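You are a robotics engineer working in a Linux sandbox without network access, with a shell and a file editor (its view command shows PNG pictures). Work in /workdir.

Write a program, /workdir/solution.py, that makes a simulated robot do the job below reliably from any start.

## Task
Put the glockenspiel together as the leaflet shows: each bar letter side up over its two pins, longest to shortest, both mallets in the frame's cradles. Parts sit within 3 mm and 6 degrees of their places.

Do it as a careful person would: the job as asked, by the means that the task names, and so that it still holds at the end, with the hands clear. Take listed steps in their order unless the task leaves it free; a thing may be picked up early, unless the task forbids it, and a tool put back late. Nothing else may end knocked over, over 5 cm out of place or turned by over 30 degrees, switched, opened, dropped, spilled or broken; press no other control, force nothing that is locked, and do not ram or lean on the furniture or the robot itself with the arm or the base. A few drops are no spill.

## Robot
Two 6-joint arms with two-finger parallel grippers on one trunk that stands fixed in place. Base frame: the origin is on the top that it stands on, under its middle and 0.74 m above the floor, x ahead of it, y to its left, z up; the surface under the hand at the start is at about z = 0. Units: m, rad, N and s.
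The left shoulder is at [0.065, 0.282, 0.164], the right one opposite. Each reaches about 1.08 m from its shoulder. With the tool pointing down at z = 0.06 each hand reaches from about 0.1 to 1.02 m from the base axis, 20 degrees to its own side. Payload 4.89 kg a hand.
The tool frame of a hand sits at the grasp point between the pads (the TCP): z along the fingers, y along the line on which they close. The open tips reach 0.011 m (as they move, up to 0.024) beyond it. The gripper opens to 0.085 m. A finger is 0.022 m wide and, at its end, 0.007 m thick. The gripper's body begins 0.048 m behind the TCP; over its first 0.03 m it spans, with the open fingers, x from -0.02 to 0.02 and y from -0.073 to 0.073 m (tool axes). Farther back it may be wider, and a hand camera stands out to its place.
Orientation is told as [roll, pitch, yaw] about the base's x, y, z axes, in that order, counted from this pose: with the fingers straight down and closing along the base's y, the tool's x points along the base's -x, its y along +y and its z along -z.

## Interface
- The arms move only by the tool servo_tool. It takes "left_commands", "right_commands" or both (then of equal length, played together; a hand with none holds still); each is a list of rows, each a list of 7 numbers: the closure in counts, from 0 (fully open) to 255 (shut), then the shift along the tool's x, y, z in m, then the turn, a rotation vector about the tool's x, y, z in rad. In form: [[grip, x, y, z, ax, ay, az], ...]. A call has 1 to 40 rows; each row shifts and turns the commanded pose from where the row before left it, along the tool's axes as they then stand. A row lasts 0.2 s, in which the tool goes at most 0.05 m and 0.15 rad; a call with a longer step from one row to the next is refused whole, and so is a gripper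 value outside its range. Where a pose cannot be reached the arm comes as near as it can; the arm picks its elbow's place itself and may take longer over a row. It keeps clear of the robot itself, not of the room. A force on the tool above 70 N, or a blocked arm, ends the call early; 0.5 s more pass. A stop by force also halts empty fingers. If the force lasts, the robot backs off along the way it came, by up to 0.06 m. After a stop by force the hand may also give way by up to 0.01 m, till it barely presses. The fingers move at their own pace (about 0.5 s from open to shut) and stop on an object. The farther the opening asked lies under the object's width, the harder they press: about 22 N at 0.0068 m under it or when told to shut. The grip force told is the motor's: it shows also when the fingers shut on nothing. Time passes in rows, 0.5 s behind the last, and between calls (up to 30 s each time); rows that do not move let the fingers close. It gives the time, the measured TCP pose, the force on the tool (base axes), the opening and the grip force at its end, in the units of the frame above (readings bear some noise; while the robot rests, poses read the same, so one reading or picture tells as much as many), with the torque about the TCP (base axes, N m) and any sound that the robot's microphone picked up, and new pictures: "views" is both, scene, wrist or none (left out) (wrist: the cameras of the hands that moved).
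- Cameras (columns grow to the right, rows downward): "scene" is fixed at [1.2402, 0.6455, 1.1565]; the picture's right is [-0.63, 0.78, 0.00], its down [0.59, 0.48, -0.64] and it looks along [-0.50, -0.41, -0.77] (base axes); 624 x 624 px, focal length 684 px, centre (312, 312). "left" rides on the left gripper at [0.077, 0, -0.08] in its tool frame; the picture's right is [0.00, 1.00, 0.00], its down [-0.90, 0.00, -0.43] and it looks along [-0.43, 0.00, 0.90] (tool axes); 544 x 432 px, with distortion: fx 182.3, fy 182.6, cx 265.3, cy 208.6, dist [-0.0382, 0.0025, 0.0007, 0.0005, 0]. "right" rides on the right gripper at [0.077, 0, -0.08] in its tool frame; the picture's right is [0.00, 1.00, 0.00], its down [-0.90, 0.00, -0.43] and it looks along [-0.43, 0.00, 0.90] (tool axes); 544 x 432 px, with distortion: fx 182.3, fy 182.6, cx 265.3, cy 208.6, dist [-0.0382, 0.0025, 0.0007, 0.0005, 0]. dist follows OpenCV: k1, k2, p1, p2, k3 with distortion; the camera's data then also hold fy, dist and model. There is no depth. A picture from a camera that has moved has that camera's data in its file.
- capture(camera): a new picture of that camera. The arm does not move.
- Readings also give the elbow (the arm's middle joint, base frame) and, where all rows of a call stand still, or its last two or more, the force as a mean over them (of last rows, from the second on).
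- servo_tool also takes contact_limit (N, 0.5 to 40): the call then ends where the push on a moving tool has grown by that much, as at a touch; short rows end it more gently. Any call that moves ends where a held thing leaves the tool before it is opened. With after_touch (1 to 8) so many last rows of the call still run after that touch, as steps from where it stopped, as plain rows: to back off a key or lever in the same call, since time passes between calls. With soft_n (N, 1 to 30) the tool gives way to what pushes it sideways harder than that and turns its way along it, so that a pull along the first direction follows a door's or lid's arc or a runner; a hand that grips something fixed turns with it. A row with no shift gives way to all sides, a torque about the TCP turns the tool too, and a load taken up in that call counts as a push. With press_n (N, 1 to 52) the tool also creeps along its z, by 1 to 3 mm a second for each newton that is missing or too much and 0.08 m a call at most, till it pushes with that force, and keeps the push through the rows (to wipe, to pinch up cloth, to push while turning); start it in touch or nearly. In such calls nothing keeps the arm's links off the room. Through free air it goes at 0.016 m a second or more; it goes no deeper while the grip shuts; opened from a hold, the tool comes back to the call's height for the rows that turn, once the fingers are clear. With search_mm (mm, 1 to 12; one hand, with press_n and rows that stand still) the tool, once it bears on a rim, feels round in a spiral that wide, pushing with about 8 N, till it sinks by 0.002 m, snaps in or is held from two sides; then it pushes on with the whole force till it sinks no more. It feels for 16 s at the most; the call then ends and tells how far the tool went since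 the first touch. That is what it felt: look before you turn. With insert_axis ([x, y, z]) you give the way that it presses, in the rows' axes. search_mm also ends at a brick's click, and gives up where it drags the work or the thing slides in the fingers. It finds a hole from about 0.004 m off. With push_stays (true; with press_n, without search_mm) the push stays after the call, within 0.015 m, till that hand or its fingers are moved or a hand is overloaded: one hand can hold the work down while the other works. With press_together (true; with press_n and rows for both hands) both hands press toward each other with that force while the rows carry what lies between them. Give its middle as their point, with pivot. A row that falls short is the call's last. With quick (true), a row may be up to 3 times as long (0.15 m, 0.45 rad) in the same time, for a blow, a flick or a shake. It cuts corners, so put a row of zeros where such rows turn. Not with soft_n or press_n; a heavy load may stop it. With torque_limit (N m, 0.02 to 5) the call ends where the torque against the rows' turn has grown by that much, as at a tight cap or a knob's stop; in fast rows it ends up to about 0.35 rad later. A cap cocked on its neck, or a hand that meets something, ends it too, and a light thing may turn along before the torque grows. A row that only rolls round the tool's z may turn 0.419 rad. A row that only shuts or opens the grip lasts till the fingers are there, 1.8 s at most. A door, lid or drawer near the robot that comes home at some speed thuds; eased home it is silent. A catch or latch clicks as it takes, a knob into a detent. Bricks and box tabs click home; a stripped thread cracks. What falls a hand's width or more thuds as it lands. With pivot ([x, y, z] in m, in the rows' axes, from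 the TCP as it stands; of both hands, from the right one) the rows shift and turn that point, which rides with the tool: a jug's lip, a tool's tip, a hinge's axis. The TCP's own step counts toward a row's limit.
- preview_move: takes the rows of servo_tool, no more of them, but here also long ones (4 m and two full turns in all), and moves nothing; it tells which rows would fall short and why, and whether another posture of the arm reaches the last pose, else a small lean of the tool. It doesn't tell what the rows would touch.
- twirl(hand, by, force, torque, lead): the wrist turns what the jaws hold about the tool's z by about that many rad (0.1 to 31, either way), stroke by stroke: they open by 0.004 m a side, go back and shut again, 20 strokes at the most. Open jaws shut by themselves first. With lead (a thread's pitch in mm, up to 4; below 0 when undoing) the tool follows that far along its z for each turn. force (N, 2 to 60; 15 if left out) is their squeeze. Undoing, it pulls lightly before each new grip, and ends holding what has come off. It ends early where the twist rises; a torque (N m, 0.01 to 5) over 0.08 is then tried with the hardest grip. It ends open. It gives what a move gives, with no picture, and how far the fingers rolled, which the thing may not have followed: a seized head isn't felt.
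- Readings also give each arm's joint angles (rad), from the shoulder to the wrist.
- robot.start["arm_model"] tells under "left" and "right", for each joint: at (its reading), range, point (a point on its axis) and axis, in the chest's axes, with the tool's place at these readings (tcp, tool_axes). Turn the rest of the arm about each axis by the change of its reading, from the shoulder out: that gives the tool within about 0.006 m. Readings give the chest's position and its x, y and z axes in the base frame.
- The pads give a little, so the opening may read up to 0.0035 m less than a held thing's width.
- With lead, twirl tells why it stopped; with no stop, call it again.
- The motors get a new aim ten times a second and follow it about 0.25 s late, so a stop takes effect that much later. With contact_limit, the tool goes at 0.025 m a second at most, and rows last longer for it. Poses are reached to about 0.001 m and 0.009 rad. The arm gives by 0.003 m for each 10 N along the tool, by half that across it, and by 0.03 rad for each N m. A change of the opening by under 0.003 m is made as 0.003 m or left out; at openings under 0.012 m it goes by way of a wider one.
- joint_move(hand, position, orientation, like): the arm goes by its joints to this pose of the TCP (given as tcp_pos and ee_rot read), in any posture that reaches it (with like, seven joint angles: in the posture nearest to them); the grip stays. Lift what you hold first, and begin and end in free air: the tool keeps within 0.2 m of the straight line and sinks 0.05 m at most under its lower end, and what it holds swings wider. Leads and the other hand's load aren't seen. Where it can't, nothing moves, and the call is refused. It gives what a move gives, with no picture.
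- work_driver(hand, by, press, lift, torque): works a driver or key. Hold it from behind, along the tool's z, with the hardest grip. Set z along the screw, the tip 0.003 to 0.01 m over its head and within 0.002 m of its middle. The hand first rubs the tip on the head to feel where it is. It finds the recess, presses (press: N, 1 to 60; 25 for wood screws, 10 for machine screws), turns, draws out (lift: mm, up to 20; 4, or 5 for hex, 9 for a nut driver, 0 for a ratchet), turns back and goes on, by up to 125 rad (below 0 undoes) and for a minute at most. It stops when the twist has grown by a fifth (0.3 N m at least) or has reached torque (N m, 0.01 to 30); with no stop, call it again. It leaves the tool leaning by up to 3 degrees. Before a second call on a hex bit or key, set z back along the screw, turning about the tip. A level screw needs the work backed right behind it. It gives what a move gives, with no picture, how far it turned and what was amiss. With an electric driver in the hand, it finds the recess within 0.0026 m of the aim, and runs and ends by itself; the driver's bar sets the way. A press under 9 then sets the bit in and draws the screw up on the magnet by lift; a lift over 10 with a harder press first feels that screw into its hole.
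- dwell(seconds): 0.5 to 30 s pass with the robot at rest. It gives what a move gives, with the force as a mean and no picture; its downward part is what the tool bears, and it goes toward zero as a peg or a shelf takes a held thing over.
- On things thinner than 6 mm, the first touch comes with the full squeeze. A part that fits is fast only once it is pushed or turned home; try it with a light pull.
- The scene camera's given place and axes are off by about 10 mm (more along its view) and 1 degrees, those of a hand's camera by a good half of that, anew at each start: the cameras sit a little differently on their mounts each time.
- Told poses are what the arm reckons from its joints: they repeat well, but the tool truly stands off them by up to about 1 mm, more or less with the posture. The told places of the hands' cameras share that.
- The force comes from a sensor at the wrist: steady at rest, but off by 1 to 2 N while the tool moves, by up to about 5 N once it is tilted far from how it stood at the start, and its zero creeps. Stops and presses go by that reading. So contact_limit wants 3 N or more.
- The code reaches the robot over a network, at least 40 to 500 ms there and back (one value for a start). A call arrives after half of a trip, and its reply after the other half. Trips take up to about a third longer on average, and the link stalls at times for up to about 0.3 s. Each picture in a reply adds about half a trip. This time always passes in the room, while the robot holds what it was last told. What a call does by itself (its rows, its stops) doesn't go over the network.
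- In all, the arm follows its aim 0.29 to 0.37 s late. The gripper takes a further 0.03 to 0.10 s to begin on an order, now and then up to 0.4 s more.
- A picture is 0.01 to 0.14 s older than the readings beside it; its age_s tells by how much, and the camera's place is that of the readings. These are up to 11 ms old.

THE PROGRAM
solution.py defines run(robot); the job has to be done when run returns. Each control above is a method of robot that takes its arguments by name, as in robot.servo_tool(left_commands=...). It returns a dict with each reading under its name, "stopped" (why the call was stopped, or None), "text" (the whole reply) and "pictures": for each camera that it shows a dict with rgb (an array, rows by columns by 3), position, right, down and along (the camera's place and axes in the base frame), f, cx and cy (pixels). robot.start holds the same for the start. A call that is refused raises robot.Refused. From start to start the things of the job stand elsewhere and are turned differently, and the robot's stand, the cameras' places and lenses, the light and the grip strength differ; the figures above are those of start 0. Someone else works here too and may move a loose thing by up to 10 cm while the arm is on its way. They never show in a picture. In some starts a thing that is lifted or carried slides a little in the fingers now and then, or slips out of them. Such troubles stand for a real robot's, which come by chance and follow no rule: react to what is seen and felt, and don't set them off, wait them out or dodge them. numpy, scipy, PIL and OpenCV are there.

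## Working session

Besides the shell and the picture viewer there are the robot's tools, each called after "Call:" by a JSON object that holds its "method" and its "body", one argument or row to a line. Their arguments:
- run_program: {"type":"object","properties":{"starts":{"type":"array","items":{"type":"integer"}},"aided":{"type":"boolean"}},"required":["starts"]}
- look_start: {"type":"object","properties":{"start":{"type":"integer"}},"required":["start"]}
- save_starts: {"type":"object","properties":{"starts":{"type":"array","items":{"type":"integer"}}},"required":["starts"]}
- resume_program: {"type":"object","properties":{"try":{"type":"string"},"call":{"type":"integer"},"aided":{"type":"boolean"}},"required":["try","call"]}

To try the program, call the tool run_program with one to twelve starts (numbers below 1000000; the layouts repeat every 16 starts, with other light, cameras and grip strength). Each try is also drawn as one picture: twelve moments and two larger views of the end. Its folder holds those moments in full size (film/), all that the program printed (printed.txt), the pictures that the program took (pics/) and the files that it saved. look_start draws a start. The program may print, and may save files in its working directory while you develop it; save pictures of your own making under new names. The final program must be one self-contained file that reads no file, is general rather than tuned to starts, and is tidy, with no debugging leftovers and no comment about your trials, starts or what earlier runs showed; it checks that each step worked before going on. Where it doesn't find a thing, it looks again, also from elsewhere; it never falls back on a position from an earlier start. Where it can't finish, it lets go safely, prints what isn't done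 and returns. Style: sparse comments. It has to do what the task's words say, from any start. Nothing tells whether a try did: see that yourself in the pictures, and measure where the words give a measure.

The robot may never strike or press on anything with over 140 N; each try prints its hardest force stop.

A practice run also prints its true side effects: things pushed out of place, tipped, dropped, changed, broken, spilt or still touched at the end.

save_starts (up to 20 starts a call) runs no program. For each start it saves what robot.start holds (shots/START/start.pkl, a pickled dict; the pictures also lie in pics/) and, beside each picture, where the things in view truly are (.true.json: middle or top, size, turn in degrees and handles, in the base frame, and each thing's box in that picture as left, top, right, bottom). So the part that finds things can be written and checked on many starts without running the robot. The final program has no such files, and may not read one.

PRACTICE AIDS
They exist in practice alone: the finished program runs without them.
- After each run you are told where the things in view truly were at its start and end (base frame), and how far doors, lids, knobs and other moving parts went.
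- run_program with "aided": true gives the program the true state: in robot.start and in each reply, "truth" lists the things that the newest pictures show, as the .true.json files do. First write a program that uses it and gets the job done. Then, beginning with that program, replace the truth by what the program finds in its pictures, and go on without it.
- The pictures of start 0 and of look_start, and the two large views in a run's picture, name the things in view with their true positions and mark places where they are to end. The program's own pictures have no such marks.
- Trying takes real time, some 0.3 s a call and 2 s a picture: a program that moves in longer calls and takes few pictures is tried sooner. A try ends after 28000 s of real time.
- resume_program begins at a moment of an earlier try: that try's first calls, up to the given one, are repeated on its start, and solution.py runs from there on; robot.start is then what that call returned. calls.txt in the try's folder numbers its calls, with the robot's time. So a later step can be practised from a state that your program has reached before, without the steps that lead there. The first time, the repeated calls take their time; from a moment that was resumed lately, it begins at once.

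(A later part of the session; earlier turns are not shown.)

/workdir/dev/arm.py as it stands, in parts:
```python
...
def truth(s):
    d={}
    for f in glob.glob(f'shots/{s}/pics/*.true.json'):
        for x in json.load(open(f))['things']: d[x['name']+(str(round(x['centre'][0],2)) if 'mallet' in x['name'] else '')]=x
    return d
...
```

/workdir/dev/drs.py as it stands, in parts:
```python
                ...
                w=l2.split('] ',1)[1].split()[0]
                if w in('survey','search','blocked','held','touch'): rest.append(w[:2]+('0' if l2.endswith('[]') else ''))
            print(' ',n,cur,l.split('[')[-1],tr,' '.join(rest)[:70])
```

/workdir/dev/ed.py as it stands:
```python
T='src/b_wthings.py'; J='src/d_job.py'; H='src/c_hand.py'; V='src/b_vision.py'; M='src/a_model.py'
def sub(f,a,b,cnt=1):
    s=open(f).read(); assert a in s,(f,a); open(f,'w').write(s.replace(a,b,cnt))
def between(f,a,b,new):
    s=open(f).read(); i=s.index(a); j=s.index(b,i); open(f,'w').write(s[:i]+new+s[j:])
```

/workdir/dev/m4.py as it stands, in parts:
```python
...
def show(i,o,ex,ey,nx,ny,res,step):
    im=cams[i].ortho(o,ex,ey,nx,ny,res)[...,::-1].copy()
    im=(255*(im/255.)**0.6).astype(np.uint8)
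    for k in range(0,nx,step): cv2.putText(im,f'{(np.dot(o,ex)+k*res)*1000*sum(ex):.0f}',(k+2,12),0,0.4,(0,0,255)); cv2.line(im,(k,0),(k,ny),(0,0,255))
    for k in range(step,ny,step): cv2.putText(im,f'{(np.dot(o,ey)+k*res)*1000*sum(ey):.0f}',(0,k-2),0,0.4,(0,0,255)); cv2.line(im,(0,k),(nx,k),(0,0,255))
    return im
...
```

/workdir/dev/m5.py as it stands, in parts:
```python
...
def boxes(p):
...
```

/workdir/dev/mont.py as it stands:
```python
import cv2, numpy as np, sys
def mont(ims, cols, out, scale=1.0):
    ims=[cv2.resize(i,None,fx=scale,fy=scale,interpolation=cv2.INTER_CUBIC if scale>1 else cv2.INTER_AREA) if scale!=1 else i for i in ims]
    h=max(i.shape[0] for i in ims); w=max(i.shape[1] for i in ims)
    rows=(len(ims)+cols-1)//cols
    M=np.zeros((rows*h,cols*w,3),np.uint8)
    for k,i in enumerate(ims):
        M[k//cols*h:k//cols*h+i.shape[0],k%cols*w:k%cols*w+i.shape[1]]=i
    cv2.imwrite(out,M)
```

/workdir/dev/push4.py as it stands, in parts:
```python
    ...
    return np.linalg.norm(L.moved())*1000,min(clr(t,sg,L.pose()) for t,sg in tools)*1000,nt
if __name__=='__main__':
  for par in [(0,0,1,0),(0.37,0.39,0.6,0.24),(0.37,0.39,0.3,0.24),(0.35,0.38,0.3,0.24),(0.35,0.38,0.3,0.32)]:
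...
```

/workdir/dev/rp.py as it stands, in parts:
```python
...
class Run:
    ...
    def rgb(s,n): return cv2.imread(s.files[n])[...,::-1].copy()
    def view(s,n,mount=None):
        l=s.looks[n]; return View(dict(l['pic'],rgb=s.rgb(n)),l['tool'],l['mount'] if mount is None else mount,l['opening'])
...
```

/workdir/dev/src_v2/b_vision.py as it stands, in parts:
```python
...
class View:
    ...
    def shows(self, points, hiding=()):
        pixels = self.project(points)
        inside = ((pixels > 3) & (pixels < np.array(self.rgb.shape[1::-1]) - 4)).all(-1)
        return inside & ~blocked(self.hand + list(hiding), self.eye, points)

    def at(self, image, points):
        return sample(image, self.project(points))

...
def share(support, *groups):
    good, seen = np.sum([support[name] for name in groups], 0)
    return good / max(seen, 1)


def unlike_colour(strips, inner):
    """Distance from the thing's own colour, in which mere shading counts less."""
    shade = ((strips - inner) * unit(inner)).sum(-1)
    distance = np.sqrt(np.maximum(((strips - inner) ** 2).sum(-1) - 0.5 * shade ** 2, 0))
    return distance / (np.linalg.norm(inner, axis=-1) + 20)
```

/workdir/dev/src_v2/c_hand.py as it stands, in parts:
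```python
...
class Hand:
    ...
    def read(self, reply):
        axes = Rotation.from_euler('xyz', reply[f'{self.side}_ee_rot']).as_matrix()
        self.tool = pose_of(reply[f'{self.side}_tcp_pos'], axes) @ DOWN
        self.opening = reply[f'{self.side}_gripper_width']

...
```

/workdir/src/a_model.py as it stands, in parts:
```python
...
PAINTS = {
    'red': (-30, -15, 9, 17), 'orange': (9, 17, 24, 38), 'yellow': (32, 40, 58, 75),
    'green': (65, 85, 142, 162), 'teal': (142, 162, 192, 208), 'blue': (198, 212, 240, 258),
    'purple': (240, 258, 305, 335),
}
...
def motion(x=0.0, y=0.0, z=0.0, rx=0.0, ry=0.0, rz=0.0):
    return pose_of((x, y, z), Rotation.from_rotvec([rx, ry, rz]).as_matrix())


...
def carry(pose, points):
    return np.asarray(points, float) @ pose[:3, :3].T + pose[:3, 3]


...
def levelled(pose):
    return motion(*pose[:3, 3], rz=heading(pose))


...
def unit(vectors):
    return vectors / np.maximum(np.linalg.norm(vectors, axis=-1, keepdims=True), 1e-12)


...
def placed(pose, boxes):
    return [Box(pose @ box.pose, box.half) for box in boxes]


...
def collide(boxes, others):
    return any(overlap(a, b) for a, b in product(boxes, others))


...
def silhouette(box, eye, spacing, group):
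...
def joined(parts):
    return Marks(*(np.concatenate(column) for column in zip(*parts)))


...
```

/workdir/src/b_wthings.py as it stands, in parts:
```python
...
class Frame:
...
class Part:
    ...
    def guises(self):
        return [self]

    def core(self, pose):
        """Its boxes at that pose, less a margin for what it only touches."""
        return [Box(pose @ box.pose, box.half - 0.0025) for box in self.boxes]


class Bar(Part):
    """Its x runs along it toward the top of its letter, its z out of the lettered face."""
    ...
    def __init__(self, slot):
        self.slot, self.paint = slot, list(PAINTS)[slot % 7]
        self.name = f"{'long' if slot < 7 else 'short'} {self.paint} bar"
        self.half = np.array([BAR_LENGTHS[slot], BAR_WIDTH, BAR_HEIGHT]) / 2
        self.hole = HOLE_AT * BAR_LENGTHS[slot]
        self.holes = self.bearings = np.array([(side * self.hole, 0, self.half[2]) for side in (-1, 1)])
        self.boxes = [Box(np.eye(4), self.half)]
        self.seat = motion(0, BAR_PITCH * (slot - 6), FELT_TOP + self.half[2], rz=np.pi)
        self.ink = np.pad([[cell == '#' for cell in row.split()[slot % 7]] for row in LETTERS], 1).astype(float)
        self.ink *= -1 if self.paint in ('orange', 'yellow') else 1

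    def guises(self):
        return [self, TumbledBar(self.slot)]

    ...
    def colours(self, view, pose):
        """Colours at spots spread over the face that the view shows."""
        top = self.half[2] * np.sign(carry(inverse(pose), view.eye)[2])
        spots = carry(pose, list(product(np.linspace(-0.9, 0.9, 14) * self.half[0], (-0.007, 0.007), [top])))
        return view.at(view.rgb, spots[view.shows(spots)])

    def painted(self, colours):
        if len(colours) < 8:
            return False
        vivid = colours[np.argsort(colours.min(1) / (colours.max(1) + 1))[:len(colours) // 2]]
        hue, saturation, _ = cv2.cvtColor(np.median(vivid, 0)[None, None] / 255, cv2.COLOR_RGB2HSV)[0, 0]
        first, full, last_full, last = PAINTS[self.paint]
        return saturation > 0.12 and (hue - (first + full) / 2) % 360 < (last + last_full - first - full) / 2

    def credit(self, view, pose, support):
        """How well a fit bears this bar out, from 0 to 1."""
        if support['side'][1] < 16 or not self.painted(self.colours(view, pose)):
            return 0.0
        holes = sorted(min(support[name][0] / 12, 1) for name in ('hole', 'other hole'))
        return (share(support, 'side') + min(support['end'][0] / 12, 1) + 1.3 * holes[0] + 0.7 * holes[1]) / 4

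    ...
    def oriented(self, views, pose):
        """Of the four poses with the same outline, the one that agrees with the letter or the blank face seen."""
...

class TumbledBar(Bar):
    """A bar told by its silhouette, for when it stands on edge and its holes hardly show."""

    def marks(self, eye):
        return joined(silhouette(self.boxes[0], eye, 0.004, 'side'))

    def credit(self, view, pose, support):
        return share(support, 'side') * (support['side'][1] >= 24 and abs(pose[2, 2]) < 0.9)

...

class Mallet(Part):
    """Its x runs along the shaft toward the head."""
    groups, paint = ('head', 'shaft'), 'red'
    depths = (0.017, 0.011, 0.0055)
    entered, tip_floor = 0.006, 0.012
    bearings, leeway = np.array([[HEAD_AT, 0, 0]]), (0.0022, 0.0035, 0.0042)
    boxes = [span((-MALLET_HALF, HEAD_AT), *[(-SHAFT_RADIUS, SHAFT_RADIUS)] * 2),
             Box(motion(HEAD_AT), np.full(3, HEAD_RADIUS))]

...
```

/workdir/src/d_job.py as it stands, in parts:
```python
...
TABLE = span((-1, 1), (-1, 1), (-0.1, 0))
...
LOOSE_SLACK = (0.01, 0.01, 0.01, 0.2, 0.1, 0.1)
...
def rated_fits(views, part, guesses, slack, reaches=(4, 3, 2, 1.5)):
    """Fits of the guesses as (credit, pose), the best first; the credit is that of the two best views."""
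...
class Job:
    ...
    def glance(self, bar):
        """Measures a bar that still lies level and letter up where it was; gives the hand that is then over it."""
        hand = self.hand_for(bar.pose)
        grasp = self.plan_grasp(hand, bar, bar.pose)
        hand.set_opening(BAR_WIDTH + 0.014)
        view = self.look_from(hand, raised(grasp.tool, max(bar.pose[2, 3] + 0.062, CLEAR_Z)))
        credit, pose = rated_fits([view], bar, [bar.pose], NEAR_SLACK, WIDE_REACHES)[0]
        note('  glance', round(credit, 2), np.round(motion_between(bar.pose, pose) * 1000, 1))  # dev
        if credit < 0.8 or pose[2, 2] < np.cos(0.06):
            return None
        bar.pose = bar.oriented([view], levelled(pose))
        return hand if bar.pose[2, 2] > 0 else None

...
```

Call:
{"method": "run_program", "body": {
  "starts": [52,53,54,55,56,57],
  "aided": true
}}

```text
start 52: the program ran to its end; ended at 1076 s after 403 calls; force stops 0; side effects: none; picture: runs/021_start52/film.png
truly, at the start (base frame, m): glockenspiel frame middle [0.438, 0.115, 0.031], turned 91.0 degrees; long red tone bar middle [0.44, -0.208, 0.023], turned 180.0 degrees; long orange tone bar middle [0.43, 0.52, 0.023], turned 162.0 degrees; long yellow tone bar middle [0.584, -0.208, 0.023], turned 180.0 degrees; long green tone bar middle [0.567, 0.476, 0.023], turned 162.0 degrees; long teal tone bar middle [0.344, -0.208, 0.023], turned 180.0 degrees; long blue tone bar middle [0.488, -0.208, 0.023], turned 180.0 degrees; long purple tone bar middle [0.476, 0.506, 0.023], turned 162.0 degrees; short red tone bar middle [0.392, -0.208, 0.023], turned 180.0 degrees; short orange tone bar middle [0.338, 0.55, 0.023], turned 162.0 degrees; short yellow tone bar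 middle [0.632, -0.208, 0.023], turned 180.0 degrees; short green tone bar middle [0.384, 0.535, 0.023], turned 162.0 degrees; short teal tone bar middle [0.521, 0.491, 0.023], turned 162.0 degrees; short blue tone bar middle [0.536, -0.208, 0.023], turned 180.0 degrees; red-headed mallet middle [0.63, 0.095, 0.031], turned 89.0 degrees; red-headed mallet middle [0.593, 0.096, 0.031], turned -91.0 degrees
truly, at the end (base frame, m): glockenspiel frame middle [0.438, 0.115, 0.031], turned 91.0 degrees; long red tone bar middle [0.404, -0.065, 0.048], turned 91.0 degrees; long orange tone bar middle [0.404, -0.035, 0.048], turned 91.0 degrees; long yellow tone bar middle [0.403, -0.007, 0.048], turned 91.0 degrees; long green tone bar middle [0.402, 0.024, 0.048], turned 92.0 degrees; long teal tone bar middle [0.402, 0.054, 0.048], turned 91.0 degrees; long blue tone bar middle [0.402, 0.084, 0.048], turned 91.0 degrees; long purple tone bar middle [0.402, 0.115, 0.048], turned 91.0 degrees; short red tone bar middle [0.4, 0.144, 0.048], turned 91.0 degrees; short orange tone bar middle [0.401, 0.174, 0.048], turned 92.0 degrees; short yellow tone bar middle [0.401, 0.204, 0.048], turned 90.0 degrees; short green tone bar middle [0.399, 0.233, 0.048], turned 91.0 degrees; short teal tone bar middle [0.399, 0.264, 0.048], turned 91.0 degrees; short blue tone bar middle [0.399, 0.294, 0.048], turned 91.0 degrees; red-headed mallet middle [0.523, 0.116, 0.032], turned 91.0 degrees; red-headed mallet middle [0.492, 0.116, 0.032], turned -89.0 degrees
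The glockenspiel is together.
cpu 160.8

start 53: the program ran to its end; ended at 664 s after 220 calls; force stops 0; side effects: none; picture: runs/021_start53/film.png
truly, at the start (base frame, m): glockenspiel frame middle [0.444, 0.023, 0.031], turned 89.0 degrees; long red tone bar middle [0.419, -0.306, 0.023], turned -178.0 degrees; long orange tone bar middle [0.466, 0.41, 0.023], turned 178.0 degrees; long yellow tone bar middle [0.563, -0.302, 0.023], turned -178.0 degrees; long green tone bar middle [0.61, 0.406, 0.023], turned 178.0 degrees; long teal tone bar middle [0.323, -0.309, 0.023], turned -178.0 degrees; long blue tone bar middle [0.467, -0.305, 0.023], turned -178.0 degrees; long purple tone bar middle [0.514, 0.408, 0.023], turned 178.0 degrees; short red tone bar middle [0.371, -0.308, 0.023], turned -178.0 degrees; short orange tone bar middle [0.37, 0.413, 0.023], turned 178.0 degrees; short yellow tone bar middle [0.611, -0.301, 0.023], turned -178.0 degrees; short green tone bar middle [0.418, 0.411, 0.023], turned 178.0 degrees; short teal tone bar middle [0.562, 0.407, 0.023], turned 178.0 degrees; short blue tone bar middle [0.515, -0.303, 0.023], turned -178.0 degrees; red-headed mallet middle [0.652, 0.079, 0.031], turned 97.0 degrees; red-headed mallet middle [0.615, 0.075, 0.031], turned -83.0 degrees
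truly, at the end (base frame, m): glockenspiel frame middle [0.444, 0.023, 0.031], turned 89.0 degrees; long red tone bar middle [0.414, -0.202, 0.007], turned -89.0 degrees; long orange tone bar middle [0.466, 0.41, 0.023], turned 178.0 degrees; long yellow tone bar middle [0.563, -0.302, 0.023], turned -178.0 degrees; long green tone bar middle [0.61, 0.406, 0.023], turned 178.0 degrees; long teal tone bar middle [0.323, -0.309, 0.023], turned -178.0 degrees; long blue tone bar middle [0.467, -0.305, 0.023], turned -178.0 degrees; long purple tone bar middle [0.514, 0.408, 0.023], turned 178.0 degrees; short red tone bar middle [0.364, -0.308, 0.023], turned -177.0 degrees; short orange tone bar middle [0.37, 0.413, 0.023], turned 178.0 degrees; short yellow tone bar middle [0.611, -0.301, 0.023], turned -178.0 degrees; short green tone bar middle [0.418, 0.411, 0.023], turned 178.0 degrees; short teal tone bar middle [0.562, 0.407, 0.023], turned 178.0 degrees; short blue tone bar middle [0.515, -0.303, 0.023], turned -178.0 degrees; red-headed mallet middle [0.652, 0.079, 0.031], turned 97.0 degrees; red-headed mallet middle [0.615, 0.075, 0.031], turned -83.0 degrees
Stopped: gave up long red bar
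Not in place: long red bar, long orange bar, long yellow bar, long green bar, long teal bar, long blue bar, long purple bar, short red bar, short orange bar, short yellow bar, short green bar, short teal bar, short blue bar, inner mallet, outer mallet.
cpu 158.3

start 54: the program ran to its end; ended at 763 s after 301 calls; force stops 0; side effects: none; picture: runs/021_start54/film.png
truly, at the start (base frame, m): glockenspiel frame middle [0.458, 0.07, 0.031], turned 88.0 degrees; long red tone bar middle [0.41, -0.263, 0.023], turned -178.0 degrees; long orange tone bar middle [0.407, 0.473, 0.023], turned 162.0 degrees; long yellow tone bar middle [0.554, -0.259, 0.023], turned -178.0 degrees; long green tone bar middle [0.543, 0.427, 0.023], turned 162.0 degrees; long teal tone bar middle [0.314, -0.266, 0.023], turned -178.0 degrees; long blue tone bar middle [0.458, -0.262, 0.023], turned -178.0 degrees; long purple tone bar middle [0.452, 0.457, 0.023], turned 162.0 degrees; short red tone bar middle [0.362, -0.264, 0.023], turned -178.0 degrees; short orange tone bar middle [0.316, 0.503, 0.023], turned 162.0 degrees; short yellow tone bar middle [0.602, -0.258, 0.023], turned -178.0 degrees; short green tone bar middle [0.361, 0.488, 0.023], turned 162.0 degrees; short teal tone bar middle [0.498, 0.442, 0.023], turned 162.0 degrees; short blue tone bar middle [0.506, -0.26, 0.023], turned -178.0 degrees; red-headed mallet middle [0.637, 0.11, 0.031], turned 89.0 degrees; red-headed mallet middle [0.6, 0.11, 0.031], turned -91.0 degrees
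truly, at the end (base frame, m): glockenspiel frame middle [0.458, 0.07, 0.031], turned 88.0 degrees; long red tone bar middle [0.415, -0.109, 0.048], turned 88.0 degrees; long orange tone bar middle [0.416, -0.079, 0.048], turned 89.0 degrees; long yellow tone bar middle [0.417, -0.049, 0.048], turned 86.0 degrees; long green tone bar middle [0.418, -0.019, 0.048], turned 89.0 degrees; long teal tone bar middle [0.418, 0.011, 0.048], turned 87.0 degrees; long blue tone bar middle [0.42, 0.041, 0.048], turned 90.0 degrees; long purple tone bar middle [0.422, 0.071, 0.048], turned 88.0 degrees; short red tone bar middle [0.422, 0.1, 0.048], turned 88.0 degrees; short orange tone bar middle [0.423, 0.13, 0.048], turned 89.0 degrees; short yellow tone bar middle [0.536, 0.035, 0.029], turned 96.0 degrees; short green tone bar middle [0.361, 0.488, 0.023], turned 162.0 degrees; short teal tone bar middle [0.498, 0.442, 0.023], turned 162.0 degrees; short blue tone bar middle [0.506, -0.26, 0.023], turned -178.0 degrees; red-headed mallet middle [0.637, 0.11, 0.031], turned 89.0 degrees; red-headed mallet middle [0.6, 0.11, 0.031], turned -91.0 degrees
Stopped: gave up short yellow bar
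Not in place: short yellow bar, short green bar, short teal bar, short blue bar, inner mallet, outer mallet.
cpu 159.8

start 55: the program ran to its end; ended at 1267 s after 492 calls; force stops 0; side effects: none; picture: runs/021_start55/film.png
truly, at the start (base frame, m): glockenspiel frame middle [0.434, 0.126, 0.031], turned 96.0 degrees; long red tone bar middle [0.426, -0.208, 0.023], turned 179.0 degrees; long orange tone bar middle [0.434, 0.492, 0.023], turned -166.0 degrees; long yellow tone bar middle [0.57, -0.211, 0.023], turned 179.0 degrees; long green tone bar middle [0.574, 0.526, 0.023], turned -166.0 degrees; long teal tone bar middle [0.33, -0.207, 0.023], turned 179.0 degrees; long blue tone bar middle [0.474, -0.209, 0.023], turned 179.0 degrees; long purple tone bar middle [0.481, 0.503, 0.023], turned -166.0 degrees; short red tone bar middle [0.378, -0.208, 0.023], turned 179.0 degrees; short orange tone bar middle [0.341, 0.469, 0.023], turned -166.0 degrees; short yellow tone bar middle [0.618, -0.211, 0.023], turned 179.0 degrees; short green tone bar middle [0.388, 0.48, 0.023], turned -166.0 degrees; short teal tone bar middle [0.527, 0.515, 0.023], turned -166.0 degrees; short blue tone bar middle [0.522, -0.21, 0.023], turned 179.0 degrees; red-headed mallet middle [0.635, 0.068, 0.031], turned 83.0 degrees; red-headed mallet middle [0.598, 0.072, 0.031], turned -97.0 degrees
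truly, at the end (base frame, m): glockenspiel frame middle [0.434, 0.126, 0.031], turned 96.0 degrees; long red tone bar middle [0.417, -0.057, 0.048], turned 98.0 degrees; long orange tone bar middle [0.414, -0.027, 0.048], turned 98.0 degrees; long yellow tone bar middle [0.411, 0.003, 0.048], turned 97.0 degrees; long green tone bar middle [0.408, 0.033, 0.048], turned 95.0 degrees; long teal tone bar middle [0.404, 0.062, 0.048], turned 97.0 degrees; long blue tone bar middle [0.442, -0.11, 0.008], turned -91.0 degrees; long purple tone bar middle [0.481, 0.503, 0.023], turned -166.0 degrees; short red tone bar middle [0.378, -0.208, 0.023], turned 179.0 degrees; short orange tone bar middle [0.341, 0.469, 0.023], turned -166.0 degrees; short yellow tone bar middle [0.618, -0.211, 0.023], turned 179.0 degrees; short green tone bar middle [0.388, 0.48, 0.023], turned -166.0 degrees; short teal tone bar middle [0.527, 0.515, 0.023], turned -166.0 degrees; short blue tone bar middle [0.412, 0.093, 0.053], turned 96.0 degrees; red-headed mallet middle [0.635, 0.068, 0.031], turned 83.0 degrees; red-headed mallet middle [0.598, 0.072, 0.031], turned -97.0 degrees
Stopped: gave up long blue bar
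Not in place: long blue bar, long purple bar, short red bar, short orange bar, short yellow bar, short green bar, short teal bar, short blue bar, inner mallet, outer mallet.
cpu 342.1

start 56: the program ran to its end; ended at 668 s after 237 calls; force stops 0; side effects: none; picture: runs/021_start56/film.png
truly, at the start (base frame, m): glockenspiel frame middle [0.458, 0.046, 0.031], turned 91.0 degrees; long red tone bar middle [0.459, -0.287, 0.023], turned 175.0 degrees; long orange tone bar middle [0.379, 0.395, 0.023], turned 173.0 degrees; long yellow tone bar middle [0.602, -0.299, 0.023], turned 175.0 degrees; long green tone bar middle [0.522, 0.378, 0.023], turned 173.0 degrees; long teal tone bar middle [0.363, -0.279, 0.023], turned 175.0 degrees; long blue tone bar middle [0.507, -0.291, 0.023], turned 175.0 degrees; long purple tone bar middle [0.426, 0.39, 0.023], turned 173.0 degrees; short red tone bar middle [0.411, -0.283, 0.023], turned 175.0 degrees; short orange tone bar middle [0.283, 0.407, 0.023], turned 173.0 degrees; short yellow tone bar middle [0.65, -0.303, 0.023], turned 175.0 degrees; short green tone bar middle [0.331, 0.401, 0.023], turned 173.0 degrees; short teal tone bar middle [0.474, 0.384, 0.023], turned 173.0 degrees; short blue tone bar middle [0.554, -0.295, 0.023], turned 175.0 degrees; red-headed mallet middle [0.652, 0.017, 0.031], turned 87.0 degrees; red-headed mallet middle [0.615, 0.019, 0.031], turned -93.0 degrees
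truly, at the end (base frame, m): glockenspiel frame middle [0.457, 0.045, 0.031], turned 91.0 degrees; long red tone bar middle [0.424, -0.136, 0.048], turned 91.0 degrees; long orange tone bar middle [0.426, 0.293, 0.01], turned 90.0 degrees; long yellow tone bar middle [0.602, -0.299, 0.023], turned 175.0 degrees; long green tone bar middle [0.522, 0.378, 0.023], turned 173.0 degrees; long teal tone bar middle [0.363, -0.28, 0.023], turned 175.0 degrees; long blue tone bar middle [0.507, -0.291, 0.023], turned 175.0 degrees; long purple tone bar middle [0.426, 0.39, 0.023], turned 173.0 degrees; short red tone bar middle [0.411, -0.283, 0.023], turned 175.0 degrees; short orange tone bar middle [0.283, 0.407, 0.023], turned 173.0 degrees; short yellow tone bar middle [0.65, -0.303, 0.023], turned 175.0 degrees; short green tone bar middle [0.331, 0.401, 0.023], turned 173.0 degrees; short teal tone bar middle [0.474, 0.384, 0.023], turned 173.0 degrees; short blue tone bar middle [0.554, -0.295, 0.023], turned 175.0 degrees; red-headed mallet middle [0.652, 0.017, 0.031], turned 87.0 degrees; red-headed mallet middle [0.615, 0.019, 0.031], turned -93.0 degrees
Stopped: gave up long orange bar
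Not in place: long orange bar, long yellow bar, long green bar, long teal bar, long blue bar, long purple bar, short red bar, short orange bar, short yellow bar, short green bar, short teal bar, short blue bar, inner mallet, outer mallet.
cpu 140.5

start 57: the program ran to its end; ended at 1518 s after 586 calls; force stops 0; side effects: none; picture: runs/021_start57/film.png
truly, at the start (base frame, m): glockenspiel frame middle [0.434, 0.077, 0.031], turned 85.0 degrees; long red tone bar middle [0.397, -0.268, 0.023], turned 179.0 degrees; long orange tone bar middle [0.358, 0.459, 0.023], turned -174.0 degrees; long yellow tone bar middle [0.541, -0.27, 0.023], turned 179.0 degrees; long green tone bar middle [0.501, 0.473, 0.023], turned -174.0 degrees; long teal tone bar middle [0.301, -0.267, 0.023], turned 179.0 degrees; long blue tone bar middle [0.445, -0.269, 0.023], turned 179.0 degrees; long purple tone bar middle [0.405, 0.464, 0.023], turned -174.0 degrees; short red tone bar middle [0.349, -0.267, 0.023], turned 179.0 degrees; short orange tone bar middle [0.262, 0.449, 0.023], turned -174.0 degrees; short yellow tone bar middle [0.589, -0.271, 0.023], turned 179.0 degrees; short green tone bar middle [0.31, 0.454, 0.023], turned -174.0 degrees; short teal tone bar middle [0.453, 0.468, 0.023], turned -174.0 degrees; short blue tone bar middle [0.493, -0.27, 0.023], turned 179.0 degrees; red-headed mallet middle [0.651, 0.086, 0.031], turned 85.0 degrees; red-headed mallet middle [0.614, 0.089, 0.031], turned -95.0 degrees
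truly, at the end (base frame, m): glockenspiel frame middle [0.433, 0.078, 0.031], turned 85.0 degrees; long red tone bar middle [0.38, -0.099, 0.048], turned 85.0 degrees; long orange tone bar middle [0.383, -0.067, 0.048], turned 85.0 degrees; long yellow tone bar middle [0.385, -0.037, 0.048], turned 85.0 degrees; long green tone bar middle [0.388, -0.008, 0.048], turned 85.0 degrees; long teal tone bar middle [0.39, 0.021, 0.048], turned 85.0 degrees; long blue tone bar middle [0.394, 0.052, 0.048], turned 84.0 degrees; long purple tone bar middle [0.396, 0.082, 0.048], turned 85.0 degrees; short red tone bar middle [0.398, 0.112, 0.048], turned 84.0 degrees; short orange tone bar middle [0.401, 0.141, 0.048], turned 85.0 degrees; short yellow tone bar middle [0.405, 0.172, 0.048], turned 85.0 degrees; short green tone bar middle [0.406, 0.201, 0.048], turned 84.0 degrees; short teal tone bar middle [0.41, 0.231, 0.048], turned 85.0 degrees; short blue tone bar middle [0.413, 0.26, 0.048], turned 85.0 degrees; red-headed mallet middle [0.486, 0.073, 0.032], turned -95.0 degrees; red-headed mallet middle [0.518, 0.07, 0.032], turned 85.0 degrees
The glockenspiel is together.
cpu 357.3
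```

```bash
cd /workdir; sed -i "s/('survey','search','blocked','held','touch')/('survey','search','blocked','held','touch','drag','handover')/" dev/drs.py; python dev/drs.py 21 | cut -c1-190; cat > dev/last.py <<'EOF'
import sys; sys.path.insert(0,'dev')
from rp import *
import re
ims=[]
for k in sys.argv[1:]:
    R=Run(k); N=open(R.dir+'/notes.txt').read().splitlines()
    n=int([l for l in N if 'LOST' in l][-1].split(']')[0][1:]); ns=[m for m in R.looks if m>n][:3]
    ims.append(np.hstack([R.rgb(m)[20:300,40:500,::-1] for m in ns]))
cv2.imwrite('v/a.png',np.vstack(ims))
EOF
python dev/last.py 21:53 21:54 21:55 21:56
```

```text
runs/021_start52
  43 long orange 0.4051 0.0381 0.1107] [([0.413, 0.161, 0.048], 91.0, 0)] su he
  113 long blue  0.4328 -0.0251  0.1095] [([0.465, -0.132, 0.011], 91.0, 0)] su he
  139 long purple 0.4573 0.3915 0.1104] [([0.451, 0.443, 0.017], 161.0, 12)] su he
  165 short red  0.4007 -0.1428  0.1106] [([0.4, -0.156, 0.02], 116.0, 14)] su he to he
  195 short orange 0.4002 0.326  0.1094] [([0.403, 0.4, 0.003], -96.0, 180)] su ha ha su he
  267 short green 0.4012 0.3587 0.1109] [([0.402, 0.394, 0.003], 96.0, 0)] su he
  292 short teal 0.3957 0.2637 0.1107] [([0.444, 0.375, 0.003], -86.0, 180)] su ha ha su he
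runs/021_start53
  28 long red  0.4037 -0.1569  0.11  ] [([0.414, -0.208, 0.008], -88.0, 150)] su0 su su0 su su0 su su0 su bl su0 su su0 su0 se0 se0 se su0 su bl su0
runs/021_start54
  28 long red  0.4153 -0.1092  0.0888] [([0.418, -0.176, 0.011], -93.0, 180)] su ha ha su he
  85 long orange  0.4142 -0.0792  0.0893] [([0.424, -0.035, 0.048], 86.0, 0)] su he
  215 short yellow 0.437  0.1266 0.1109] [([0.536, 0.035, 0.029], 96.0, 28)] su0 su0 se su0 su0 se su0 su0 se0 se0 se0 se0 se0 se su0 su0 se su0 su
runs/021_start55
  28 long red  0.4238 -0.1831  0.11  ] [([0.425, -0.198, 0.023], 169.0, 0)] su he
  69 long yellow  0.5132 -0.1362  0.1098] [([0.529, -0.144, 0.022], 126.0, 20)] su he
  110 long teal  0.4013 -0.0147  0.1095] [([0.4, -0.124, 0.011], 96.0, 0)] su he
  135 long blue 0.4089 0.0546 0.1101] [([0.442, -0.11, 0.008], -91.0, 150)] su he he to su0 su0 se su0 su0 se su0 su0 se su0 su0 se su bl su0 su b
runs/021_start56
  28 long red  0.4227 -0.1342  0.0894] [([0.439, -0.204, 0.011], 85.0, 0)] su he
  54 long orange 0.4199 0.2589 0.1097] [([0.426, 0.31, 0.02], 94.0, 7)] su dr su bl su bl su bl su bl su bl su bl su bl su bl su bl su bl su
runs/021_start57
  28 long red  0.3969 -0.0997  0.1101] [([0.396, -0.151, 0.003], 85.0, 0)] su dr su he
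  68 long orange 0.3968 0.0933 0.1102] [([0.4, 0.204, 0.056], 177.0, 90)] su0 su0 se su0 su ha su0 su0 se su0 su0 se0 se0 se su0 su0 se0 se su0 
  260 long orange  0.397  -0.2565  0.0578] [([0.397, -0.267, 0.023], -180.0, 0)] su he
  315 long teal  0.3956 -0.193   0.1093] [([0.406, -0.209, 0.018], 147.0, 12)] su he
  340 long blue  0.4324 -0.1851  0.1099] [([0.435, -0.21, 0.019], 124.0, 12)] su he
  366 long purple 0.399  0.189  0.1102] [([0.412, 0.33, 0.003], 119.0, 0)] su he
  392 short red  0.3956 -0.1928  0.1094] [([0.396, -0.217, 0.02], 133.0, 12)] su he
  448 short green 0.3981 0.3913 0.1105] [([0.396, 0.42, 0.022], 174.0, 12)] su he
  473 short teal 0.4355 0.3702 0.1095] [([0.46, 0.383, 0.013], -176.0, 12)] su he
  517 inner mallet 0.5046 0.0554 0.111 ] [([0.557, 0.07, 0.029], -138.0, 114), ([0.348, 0.433, 0.025], -105.0, 14)] su he to su
  561 outer mallet 0.4365 0.2977 0.1101] [([0.486, 0.073, 0.032], -95.0, 105), ([0.426, 0.301, 0.046], 99.0, 15)] su he to su
```

View /workdir/v/a.png

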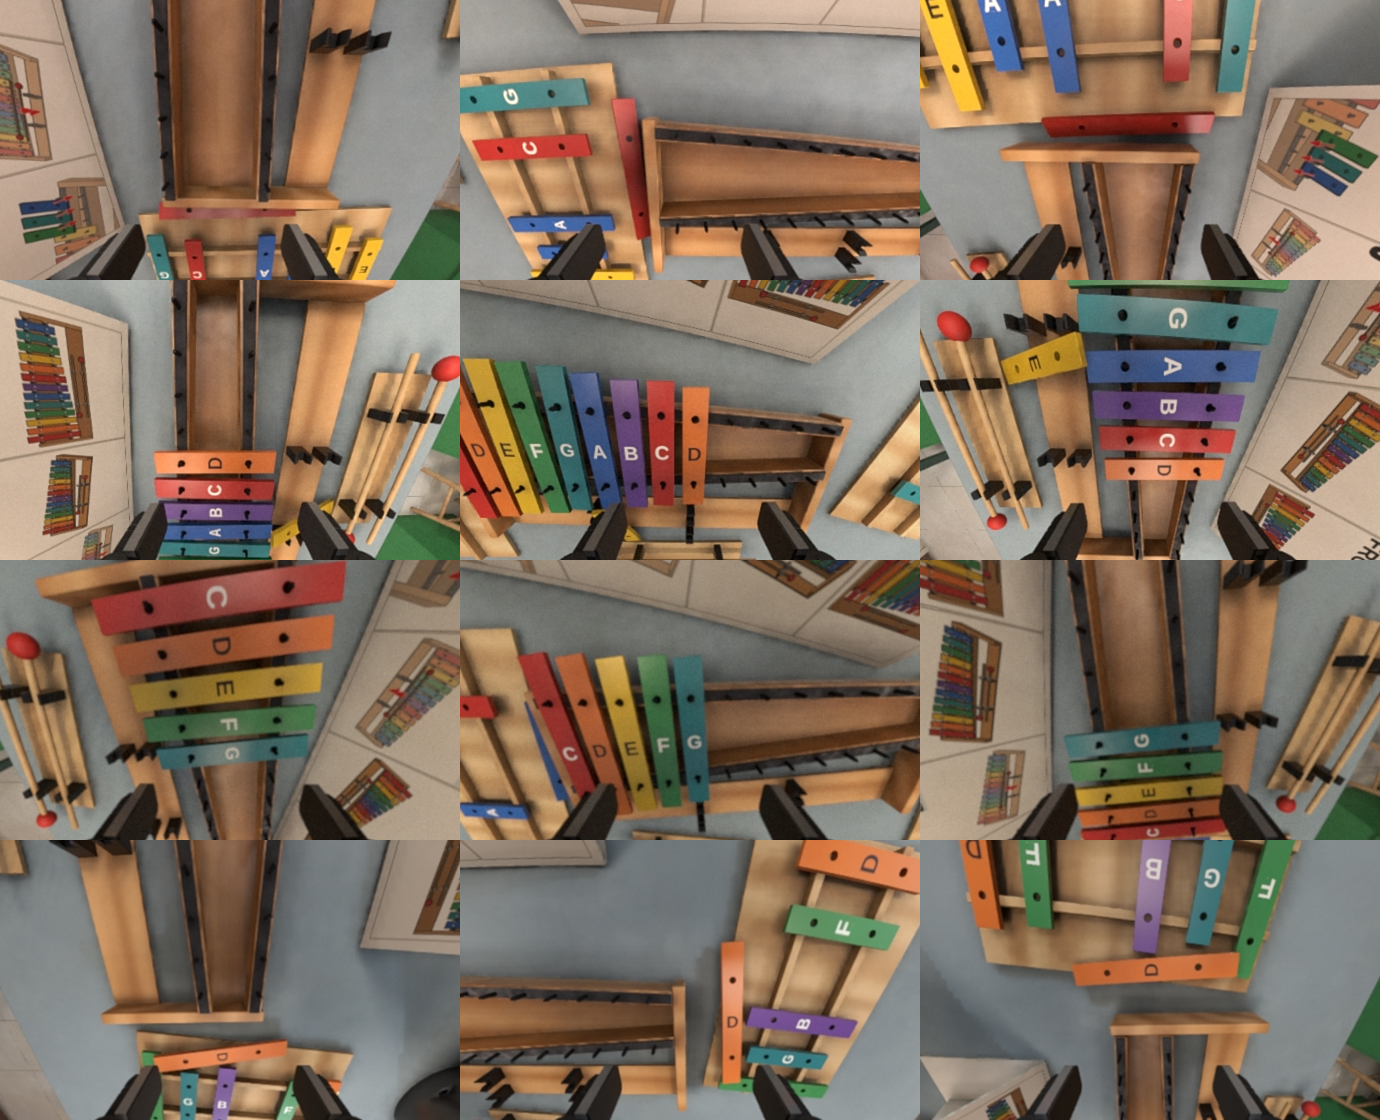

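```bash
cd /workdir && awk -F'[][]' '$2>=135 && $2<=215' runs/021_start55/notes.txt | grep -v "letter" | cut -c1-190 | head -32; echo; awk -F'[][]' '$2>=68 && $2<=262' runs/021_start57/notes.txt | grep -v "astray\|\[\]$" | cut -c1-170 | head -24;  echo; awk -F'[][]' '$2>=28 && $2<=80' runs/021_start53/notes.txt | grep -v "astray\|\[\]$" | cut -c1-170 | head -16
```

```text
[135]   FORCED 16 22 [0.409 0.055 0.11 ] 0.0
[135]   LOST 0.0 [0.4089 0.0546 0.1101]
[141]   survey long blue bar [((0.75), [0.5291, -0.2225, 0.0172], (1.723), (0.156), (-0.04))]
[141]   astray? [[-18.24, 96.84, -4.91], [-43.78, 121.11, -7.21]] [-0.097  0.151  1.603]
[141]   astray? [[-18.24, 96.84, -4.91], [-43.78, 121.11, -7.21]] [-0.097  0.151  1.603]
[141]   grasp right 0.013 0.036 True -0.024
[147]   held 0.59 [  -4.5    0.1    1.8   -0.6 -186.1    4.5]
[147]   refit [ 0.  -0.1  0.2 -0.1 -0.7 -0.4] [{'felt': (138, 203), 'pin': (97, 135), 'cradle': (2, 7)}]
[149]   held 0.55 [  1.5   0.3   1.8  -0.3 -16.9   5. ]
[149]   refit [-0.1  0.1  0.4 -0.1 -1.   0.7] [{'felt': (114, 197), 'pin': (90, 137), 'cradle': (10, 25)}]
[151]    STOP stopped in row 6 (right hand): the force on the tool changed by as much as was asked; the commanded pose now lies on the row's line, as far along as the tool got
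[151]   touch 14.1
[155]   glance 0.62 [-1.5  0.8  2.1 -0.2 -4.1  3.5]
[157] frame [([0.3975, 0.1208, -0.0005], (0.112), [{'felt': (182, 290), 'pin': (122, 172), 'cradle': (133, 174)}]), ([0.3929, 0.1515, -0.01], (0.113), [{'felt': (166, 286), 'pin': (37, 120),
[163]   survey long blue bar []
[163]   survey long blue bar []
[165]   search long blue bar [[0.417, 0.137, 0.011], [0.414, 0.046, 0.07], [0.419, 0.165, -0.003]]
[171]   survey long blue bar []
[171]   survey long blue bar []
[174]   search long blue bar [[0.401, 0.097, 0.074]]
[181]   survey long blue bar []
[181]   survey long blue bar []
[183]   search long blue bar [[0.412, 0.102, 0.001]]
[189]   survey long blue bar []
[189]   survey long blue bar []
[192]   search long blue bar [[0.442, -0.11, 0.008], [0.401, 0.103, 0.066]]
[199]   survey long blue bar [((0.95), [0.4418, -0.111, 0.0083], (-0.01), (-0.003), (-0.47)), ((0.84), [0.4419, -0.1112, 0.0065], (-0.004), (0.007), (-0.24)), ((0.83), [0.442, -0.1113, 0.006
[199]   astray? [[18.53, 67.38, -8.95], [-30.47, 70.39, -9.0]] [0.183 3.01  0.755]
[199]   astray? [[18.53, 67.38, -8.95], [-30.47, 70.39, -9.0]] [0.183 3.01  0.755]
[199]   grasp right 0.013 0.036 False 0.0
[201]    STOP stopped in row 7 (right hand): the force on the tool changed by as much as was asked; the commanded pose now lies on the row's line, as far along as the tool got
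[201]   blocked 0.04665350206167061

[68]   FORCED 20 30 [0.397 0.093 0.11 ] 0.0
[68]   LOST 0.0 [0.3968 0.0933 0.1102]
[77]   search long orange bar [[0.631, 0.082, 0.024], [0.646, 0.07, 0.031], [0.395, -0.302, 0.032]]
[83]   survey long orange bar [((0.8), [0.6127, 0.1198, 0.0272], (-1.642), (0.091), (0.93))]
[83]     letter [0.15 0.   0.   0.  ]
[83]   grasp right 0.013 0.02 True 0.0
[92]   handover 0.0072 [ -0.3  -1.5   0.3   9.6  -3.6 -10.3]
[97]    STOP stopped in row 12 (left hand): the force on the tool changed by as much as was asked; the commanded pose now lies on the row's line, as far along as the tool
[109]   search long orange bar [[0.647, 0.073, 0.029], [0.395, -0.303, 0.034]]
[124]   search long orange bar [[0.351, 0.041, 0.043]]
[136]   search long orange bar [[0.452, 0.492, 0.04]]
[145]   search long orange bar [[0.376, 0.012, 0.028]]
[151]   survey long orange bar [((0.75), [0.4023, -0.1196, 0.0485], (3.061), (-0.018), (-0.74))]
[151]     letter [0.   0.03 0.   0.  ]
[151]   grasp right 0.013 0.02 False 0.0
[153]    STOP stopped in row 5 (right hand): the force on the tool changed by as much as was asked; the commanded pose now lies on the row's line, as far along as the too
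[153]   blocked 0.010812298880982715
[157]   glance 0.48 [ -2.5  -6.2  -3.3  -0.8  23.4 -34.6]
[159] frame [([0.3958, 0.0817, -0.0002], (-0.092), [{'felt': (284, 390), 'pin': (117, 188), 'cradle': (146, 174)}]), ([0.3969, 0.1023, -0.007], (-0.091), [{'felt': (276, 
[165]   survey long orange bar [((0.76), [0.5002, -0.2683, 0.047], (1.909), (0.502), (0.83))]
[165]     letter [0. 0. 0. 0.]
[165]   grasp right 0.013 0.014 True 0.012
[172]   glance 0.16 [-0.2  0.5  0.4 -7.2 31.9  4.1]
[174] frame [([0.3961, 0.0816, -0.0003], (-0.092), [{'felt': (267, 392), 'pin': (120, 188), 'cradle': (141, 174)}]), ([0.397, 0.1015, -0.0075], (-0.092), [{'felt': (293, 

[28]   FORCED 14 19 [ 0.404 -0.157  0.11 ] 0.0
[28]   LOST 0.0 [ 0.4037 -0.1569  0.11  ]
[34]   survey long red bar [((0.79), [0.371, -0.3082, 0.0221], (1.574), (0.12), (0.72)), ((0.79), [0.3711, -0.3082, 0.0225], (1.573), (0.123), (0.72)), ((0.78), [0.371, -
[34]     letter [0.17 0.24 0.   0.  ]
[34]   grasp right 0.005 0.02 True 0.0
[35]    SHORT [ 1.2  3.2 -9.8  1.1  1.9 -0.1] [ 0.35  -0.314  0.09 ]
[37]   glance 0.2 [ 0.7 -1.9  0.4 -9.3 35.6 12.8]
[39] frame [([0.4064, 0.0234, -0.0004], (-0.015), [{'felt': (405, 416), 'pin': (137, 192), 'cradle': (168, 174)}]), ([0.4064, 0.0064, 0.0047], (-0.015), [{'felt': (312, 4
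[45]   survey long red bar [((0.79), [0.4033, -0.2095, 0.0091], (-3.115), (-0.009), (0.92))]
[45]     letter [0.06 0.   0.   0.  ]
[45]   grasp right 0.005 0.014 True -0.012
[52]   glance 0.47 [ -1.   -4.9   0.3  28.    6.4 -38.4]
[54] frame [([0.4064, 0.0234, -0.0004], (-0.015), [{'felt': (404, 416), 'pin': (141, 192), 'cradle': (170, 174)}]), ([0.4064, 0.0038, 0.0056], (-0.015), [{'felt': (290, 4
[60]   survey long red bar [((0.81), [0.3713, -0.3246, 0.02], (1.589), (0.078), (0.59)), ((0.79), [0.3713, -0.3247, 0.0201], (1.593), (0.061), (0.58)), ((0.79), [0.3714, 
[60]     letter [0.03 0.03 0.   0.  ]
[60]   grasp right 0.005 0.03 True 0.024
```

```bash
cd /workdir && cat > /tmp/e6.py <<'EOF'
import sys; sys.path.insert(0,'dev')
from ed import *
between(T,"    def painted(self","    def credit(self, view, pose, support):\n        \"\"\"How",'''    def painted(self, colours):
        if len(colours) < 8:
            return False
        hue, saturation, _ = cv2.cvtColor(vivid(colours)[None, None] / 255, cv2.COLOR_RGB2HSV)[0, 0]
        first, full, last_full, last = PAINTS[self.paint]
        return saturation > 0.12 and (hue - (first + full) / 2) % 360 < (last + last_full - first - full) / 2

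''')
sub(V,'''def unlike_colour(''','''def vivid(colours):
    """The typical colour of the half that has the least glare."""
    return np.median(colours[np.argsort(colours.min(1) / (colours.max(1) + 1))[:len(colours) // 2]], 0)


def unlike_colour(''')
sub(T,"        return [self, TumbledBar(self.slot)]","        return [self] if self.colour is None else [self, TumbledBar(self)]")
sub(T,"""        self.slot, self.paint = slot, list(PAINTS)[slot % 7]
""","""        self.paint, self.colour = list(PAINTS)[slot % 7], None
""")
between(T,"class TumbledBar(Bar):","class Mallet(Part):",'''class TumbledBar(Part):
    """A bar told by its silhouette and its known colour, for when it lies so steeply that its holes hardly show."""
    groups = ('side',)

    def __init__(self, bar):
        self.box, self.colour = bar.boxes[0], bar.colour

    def marks(self, eye):
        return joined(silhouette(self.box, eye, 0.004, 'side'))

    def likeness(self, colours):
        return np.exp(-((unit(colours) - unit(self.colour)) ** 2).sum(-1) / 0.15 ** 2)

    def credit(self, view, pose, support):
        spine = carry(pose, np.linspace(-0.95, 0.95, 30)[:, None] * (self.box.half[0], 0, 0))
        spine = spine[view.shows(spine)]
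        if len(spine) < 24 or abs(pose[2, 2]) > 0.95:
            return 0.0
        return share(support, 'side') * min(self.likeness(vivid(view.at(view.rgb, spine))) / 0.6, 1)

    def starts(self, views):
        """Guesses from the lumps of space that have the bar's colour in all views."""
        steps = np.arange(-0.21, 0.21, 0.003)
        grid = np.stack(np.meshgrid(steps, steps, np.arange(0, 0.08, 0.003)), -1) + np.r_[views[0].tool[:2, 3], 0]
        alike = np.array([view.at(self.likeness(view.rgb), grid) for view in views])
        likely = np.median(alike, 0) > 0.1
        shown = np.array([view.shows(grid[likely]) for view in views])
        hull = np.zeros(likely.shape)
        hull[likely] = np.where(shown, alike[:, likely], 1).min(0) * (shown.sum(0) > 1)
        found = []
        for level in (0.1, 0.25, 0.45, 0.7):
            lumps = label(hull > level, np.ones((3, 3, 3)))[0]
            for lump in np.flatnonzero(np.bincount(lumps.ravel()) > 30)[1:]:
                points = grid[lumps == lump]
                centre = points.mean(0)
                axis = np.linalg.eigh(np.cov(points.T))[1][:, -1]
                along = (points - centre) @ axis
                if 1.2 < np.ptp(along) / self.box.half[0] < 2.5:
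                    pose = motion(*centre, rz=np.arctan2(axis[1], axis[0])) @ motion(ry=-np.arcsin(axis[2]))
                    found += [pose @ motion((along.min() + along.max()) / 2, rx=roll) for roll in np.arange(4) * 0.8]
        return found


''')
sub(J,"""        bar.pose = bar.oriented([view], levelled(pose))
""","""        bar.pose, bar.colour = bar.oriented([view], levelled(pose)), vivid(bar.colours(view, pose))
""")
EOF
python /tmp/e6.py; cat > dev/sv.py <<'EOF'
"""Replays recorded surveys of bars against the truth."""
import sys; sys.path.insert(0,'dev')
from rp import *
import re, builtins
from multiprocessing import Pool
note=lambda *a:None
names=[Bar(k).name for k in range(13)]
def cases(k):
    R=Run(k); N=open(R.dir+'/notes.txt').read().splitlines(); seen=set(); out=[]; cur=None; gl={}
    for l in N:
        n=int(l.split(']')[0][1:]) if l[0]=='[' else 0
        m=re.match(r'\[(\d+)\] ((?:long|short|inner|outer) \w+ \w*)',l)
        if m: cur=m[2]
        if ' glance ' in l and float(l.split()[2])>0.9: gl.setdefault(cur,n)
        m=re.match(r'\[(\d+)\]   survey (\w+ \w+ bar)',l)
        if m and n not in seen and m[2] in gl and n<900:
            seen.add(n); ns=[q for q in R.looks if q<=n][-3:]
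            T={t['name']:t for q in ns for t in R.calls[q]['r']['truth']}
            t=T.get(m[2][:-3]+'tone bar'); key=(m[2],str(t and t['centre']),tuple(np.round(R.looks[n]['tool'][:2,3]/0.03)))
            if key not in seen: seen.add(key); out.append((k,ns,m[2],gl[m[2]],T))
    return out
def tpose(t): return motion(*t['centre'],rz=np.radians(t['yaw']+90))
def work(c):
    k,ns,name,g,T=c; R=Run(k); views=[R.view(n) for n in ns]; bar=Bar(names.index(name)); key=name[:-3]+'tone bar'
    t0=[t for t in R.calls[g]['r']['truth'] if t['name']==key][0]; bar.colour=vivid(bar.colours(R.view(g),tpose(t0)))
    solid=[TABLE]+[b for n,t in T.items() if 'tone' in n and n!=key and t['tilt']<3 for b in Bar(names.index(n.replace('tone ',''))).core(tpose(t))]
    if 'glockenspiel frame' in T:
        f=T['glockenspiel frame']; solid+=placed(motion(*f['centre'][:2],rz=np.radians(f['yaw']-90))@motion(-0.037),Frame().wood)
    t=T.get(key); off=round(np.linalg.norm(np.array(t['centre'][:2])-views[0].tool[:2,3]),2) if t else 9; res=[]
    for guise in bar.guises():
        r=[(c,p) for c,p in rated_fits(views,guise,guise.starts(views),LOOSE_SLACK) if not collide(bar.core(p),solid)]
        res.append((round(r[0][0],2),int(1000*np.linalg.norm(r[0][1][:3,3]-t['centre'])) if t else 999,int(np.degrees(np.arccos(abs(r[0][1][2,2]))))) if r else (0,0,0))
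    return k,ns[-1],name,off,t and t['tilt'],res
if __name__=='__main__':
    C=sum((cases(k) for k in sys.argv[1:]),[]); print(len(C))
    with Pool(2) as P: O=P.map(work,C,1)
    pickle.dump(O,open('/tmp/sv.pkl','wb'))
    for k,n,name,off,tilt,res in O:
        (c1,e1,_),(c2,e2,_)=res
        if c1>0.9 and e1<4: continue
        if off>0.2 and max(c1,c2)<0.65: continue
        if off>0.08 and max(c1,c2)<0.65 and tilt in(0,180): continue
        print(k,n,name,off,tilt,[tuple(map(float,r)) for r in res],'FALSE' if (c1>0.65 and e1>12) or (c2>0.65 and e2>12) else '')
EOF
export OMP_NUM_THREADS=1 OPENBLAS_NUM_THREADS=1; time python dev/sv.py 17:48 17:49 17:50 17:51 21:52 21:53 21:54 21:55 21:56 21:57
```

```text
143
Still running in the background as job /tmp/bash_jobs.1000/5b4174a1d1e5 (pid 5999).
```

```bash
top -bn1 | head -12; cat /tmp/bash_jobs.1000/5b4174a1d1e5/stderr | tail -5
```

```text
top - 13:52:44 up  7:35,  0 users,  load average: 2.09, 2.07, 1.71
Tasks: 85 total, 3 running, 82 sleep, 0 d-sleep, 0 stopped, 0 zombie
%Cpu(s): 86.4 us,  4.5 sy,  0.0 ni,  0.0 id,  0.0 wa,  0.0 hi,  0.0 si,  9.1 st 
MiB Mem :   3984.7 total,   3070.3 free,    595.7 used,    557.5 buff/cache     
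MiB Swap:      0.0 total,      0.0 free,      0.0 used.   3389.0 avail Mem 

  PID USER      PR  NI    VIRT    RES    SHR S  %CPU  %MEM     TIME+ COMMAND
 6006 agent     20   0  519964 133928  23352 R  96.1   3.3  16:05.45 python3.13
 6005 agent     20   0  559952 173776  23356 R  67.3   4.3  16:04.78 python3.13
    1 root      10 -10   66396  13724   9996 S   4.8   0.3   1:50.81 process_a+
 1556 root      20   0       0      0      0 I   4.8   0.0   1:52.57 kdamond.0
    2 root      20   0       0      0      0 S   0.0   0.0   0:00.00 kthreadd
```

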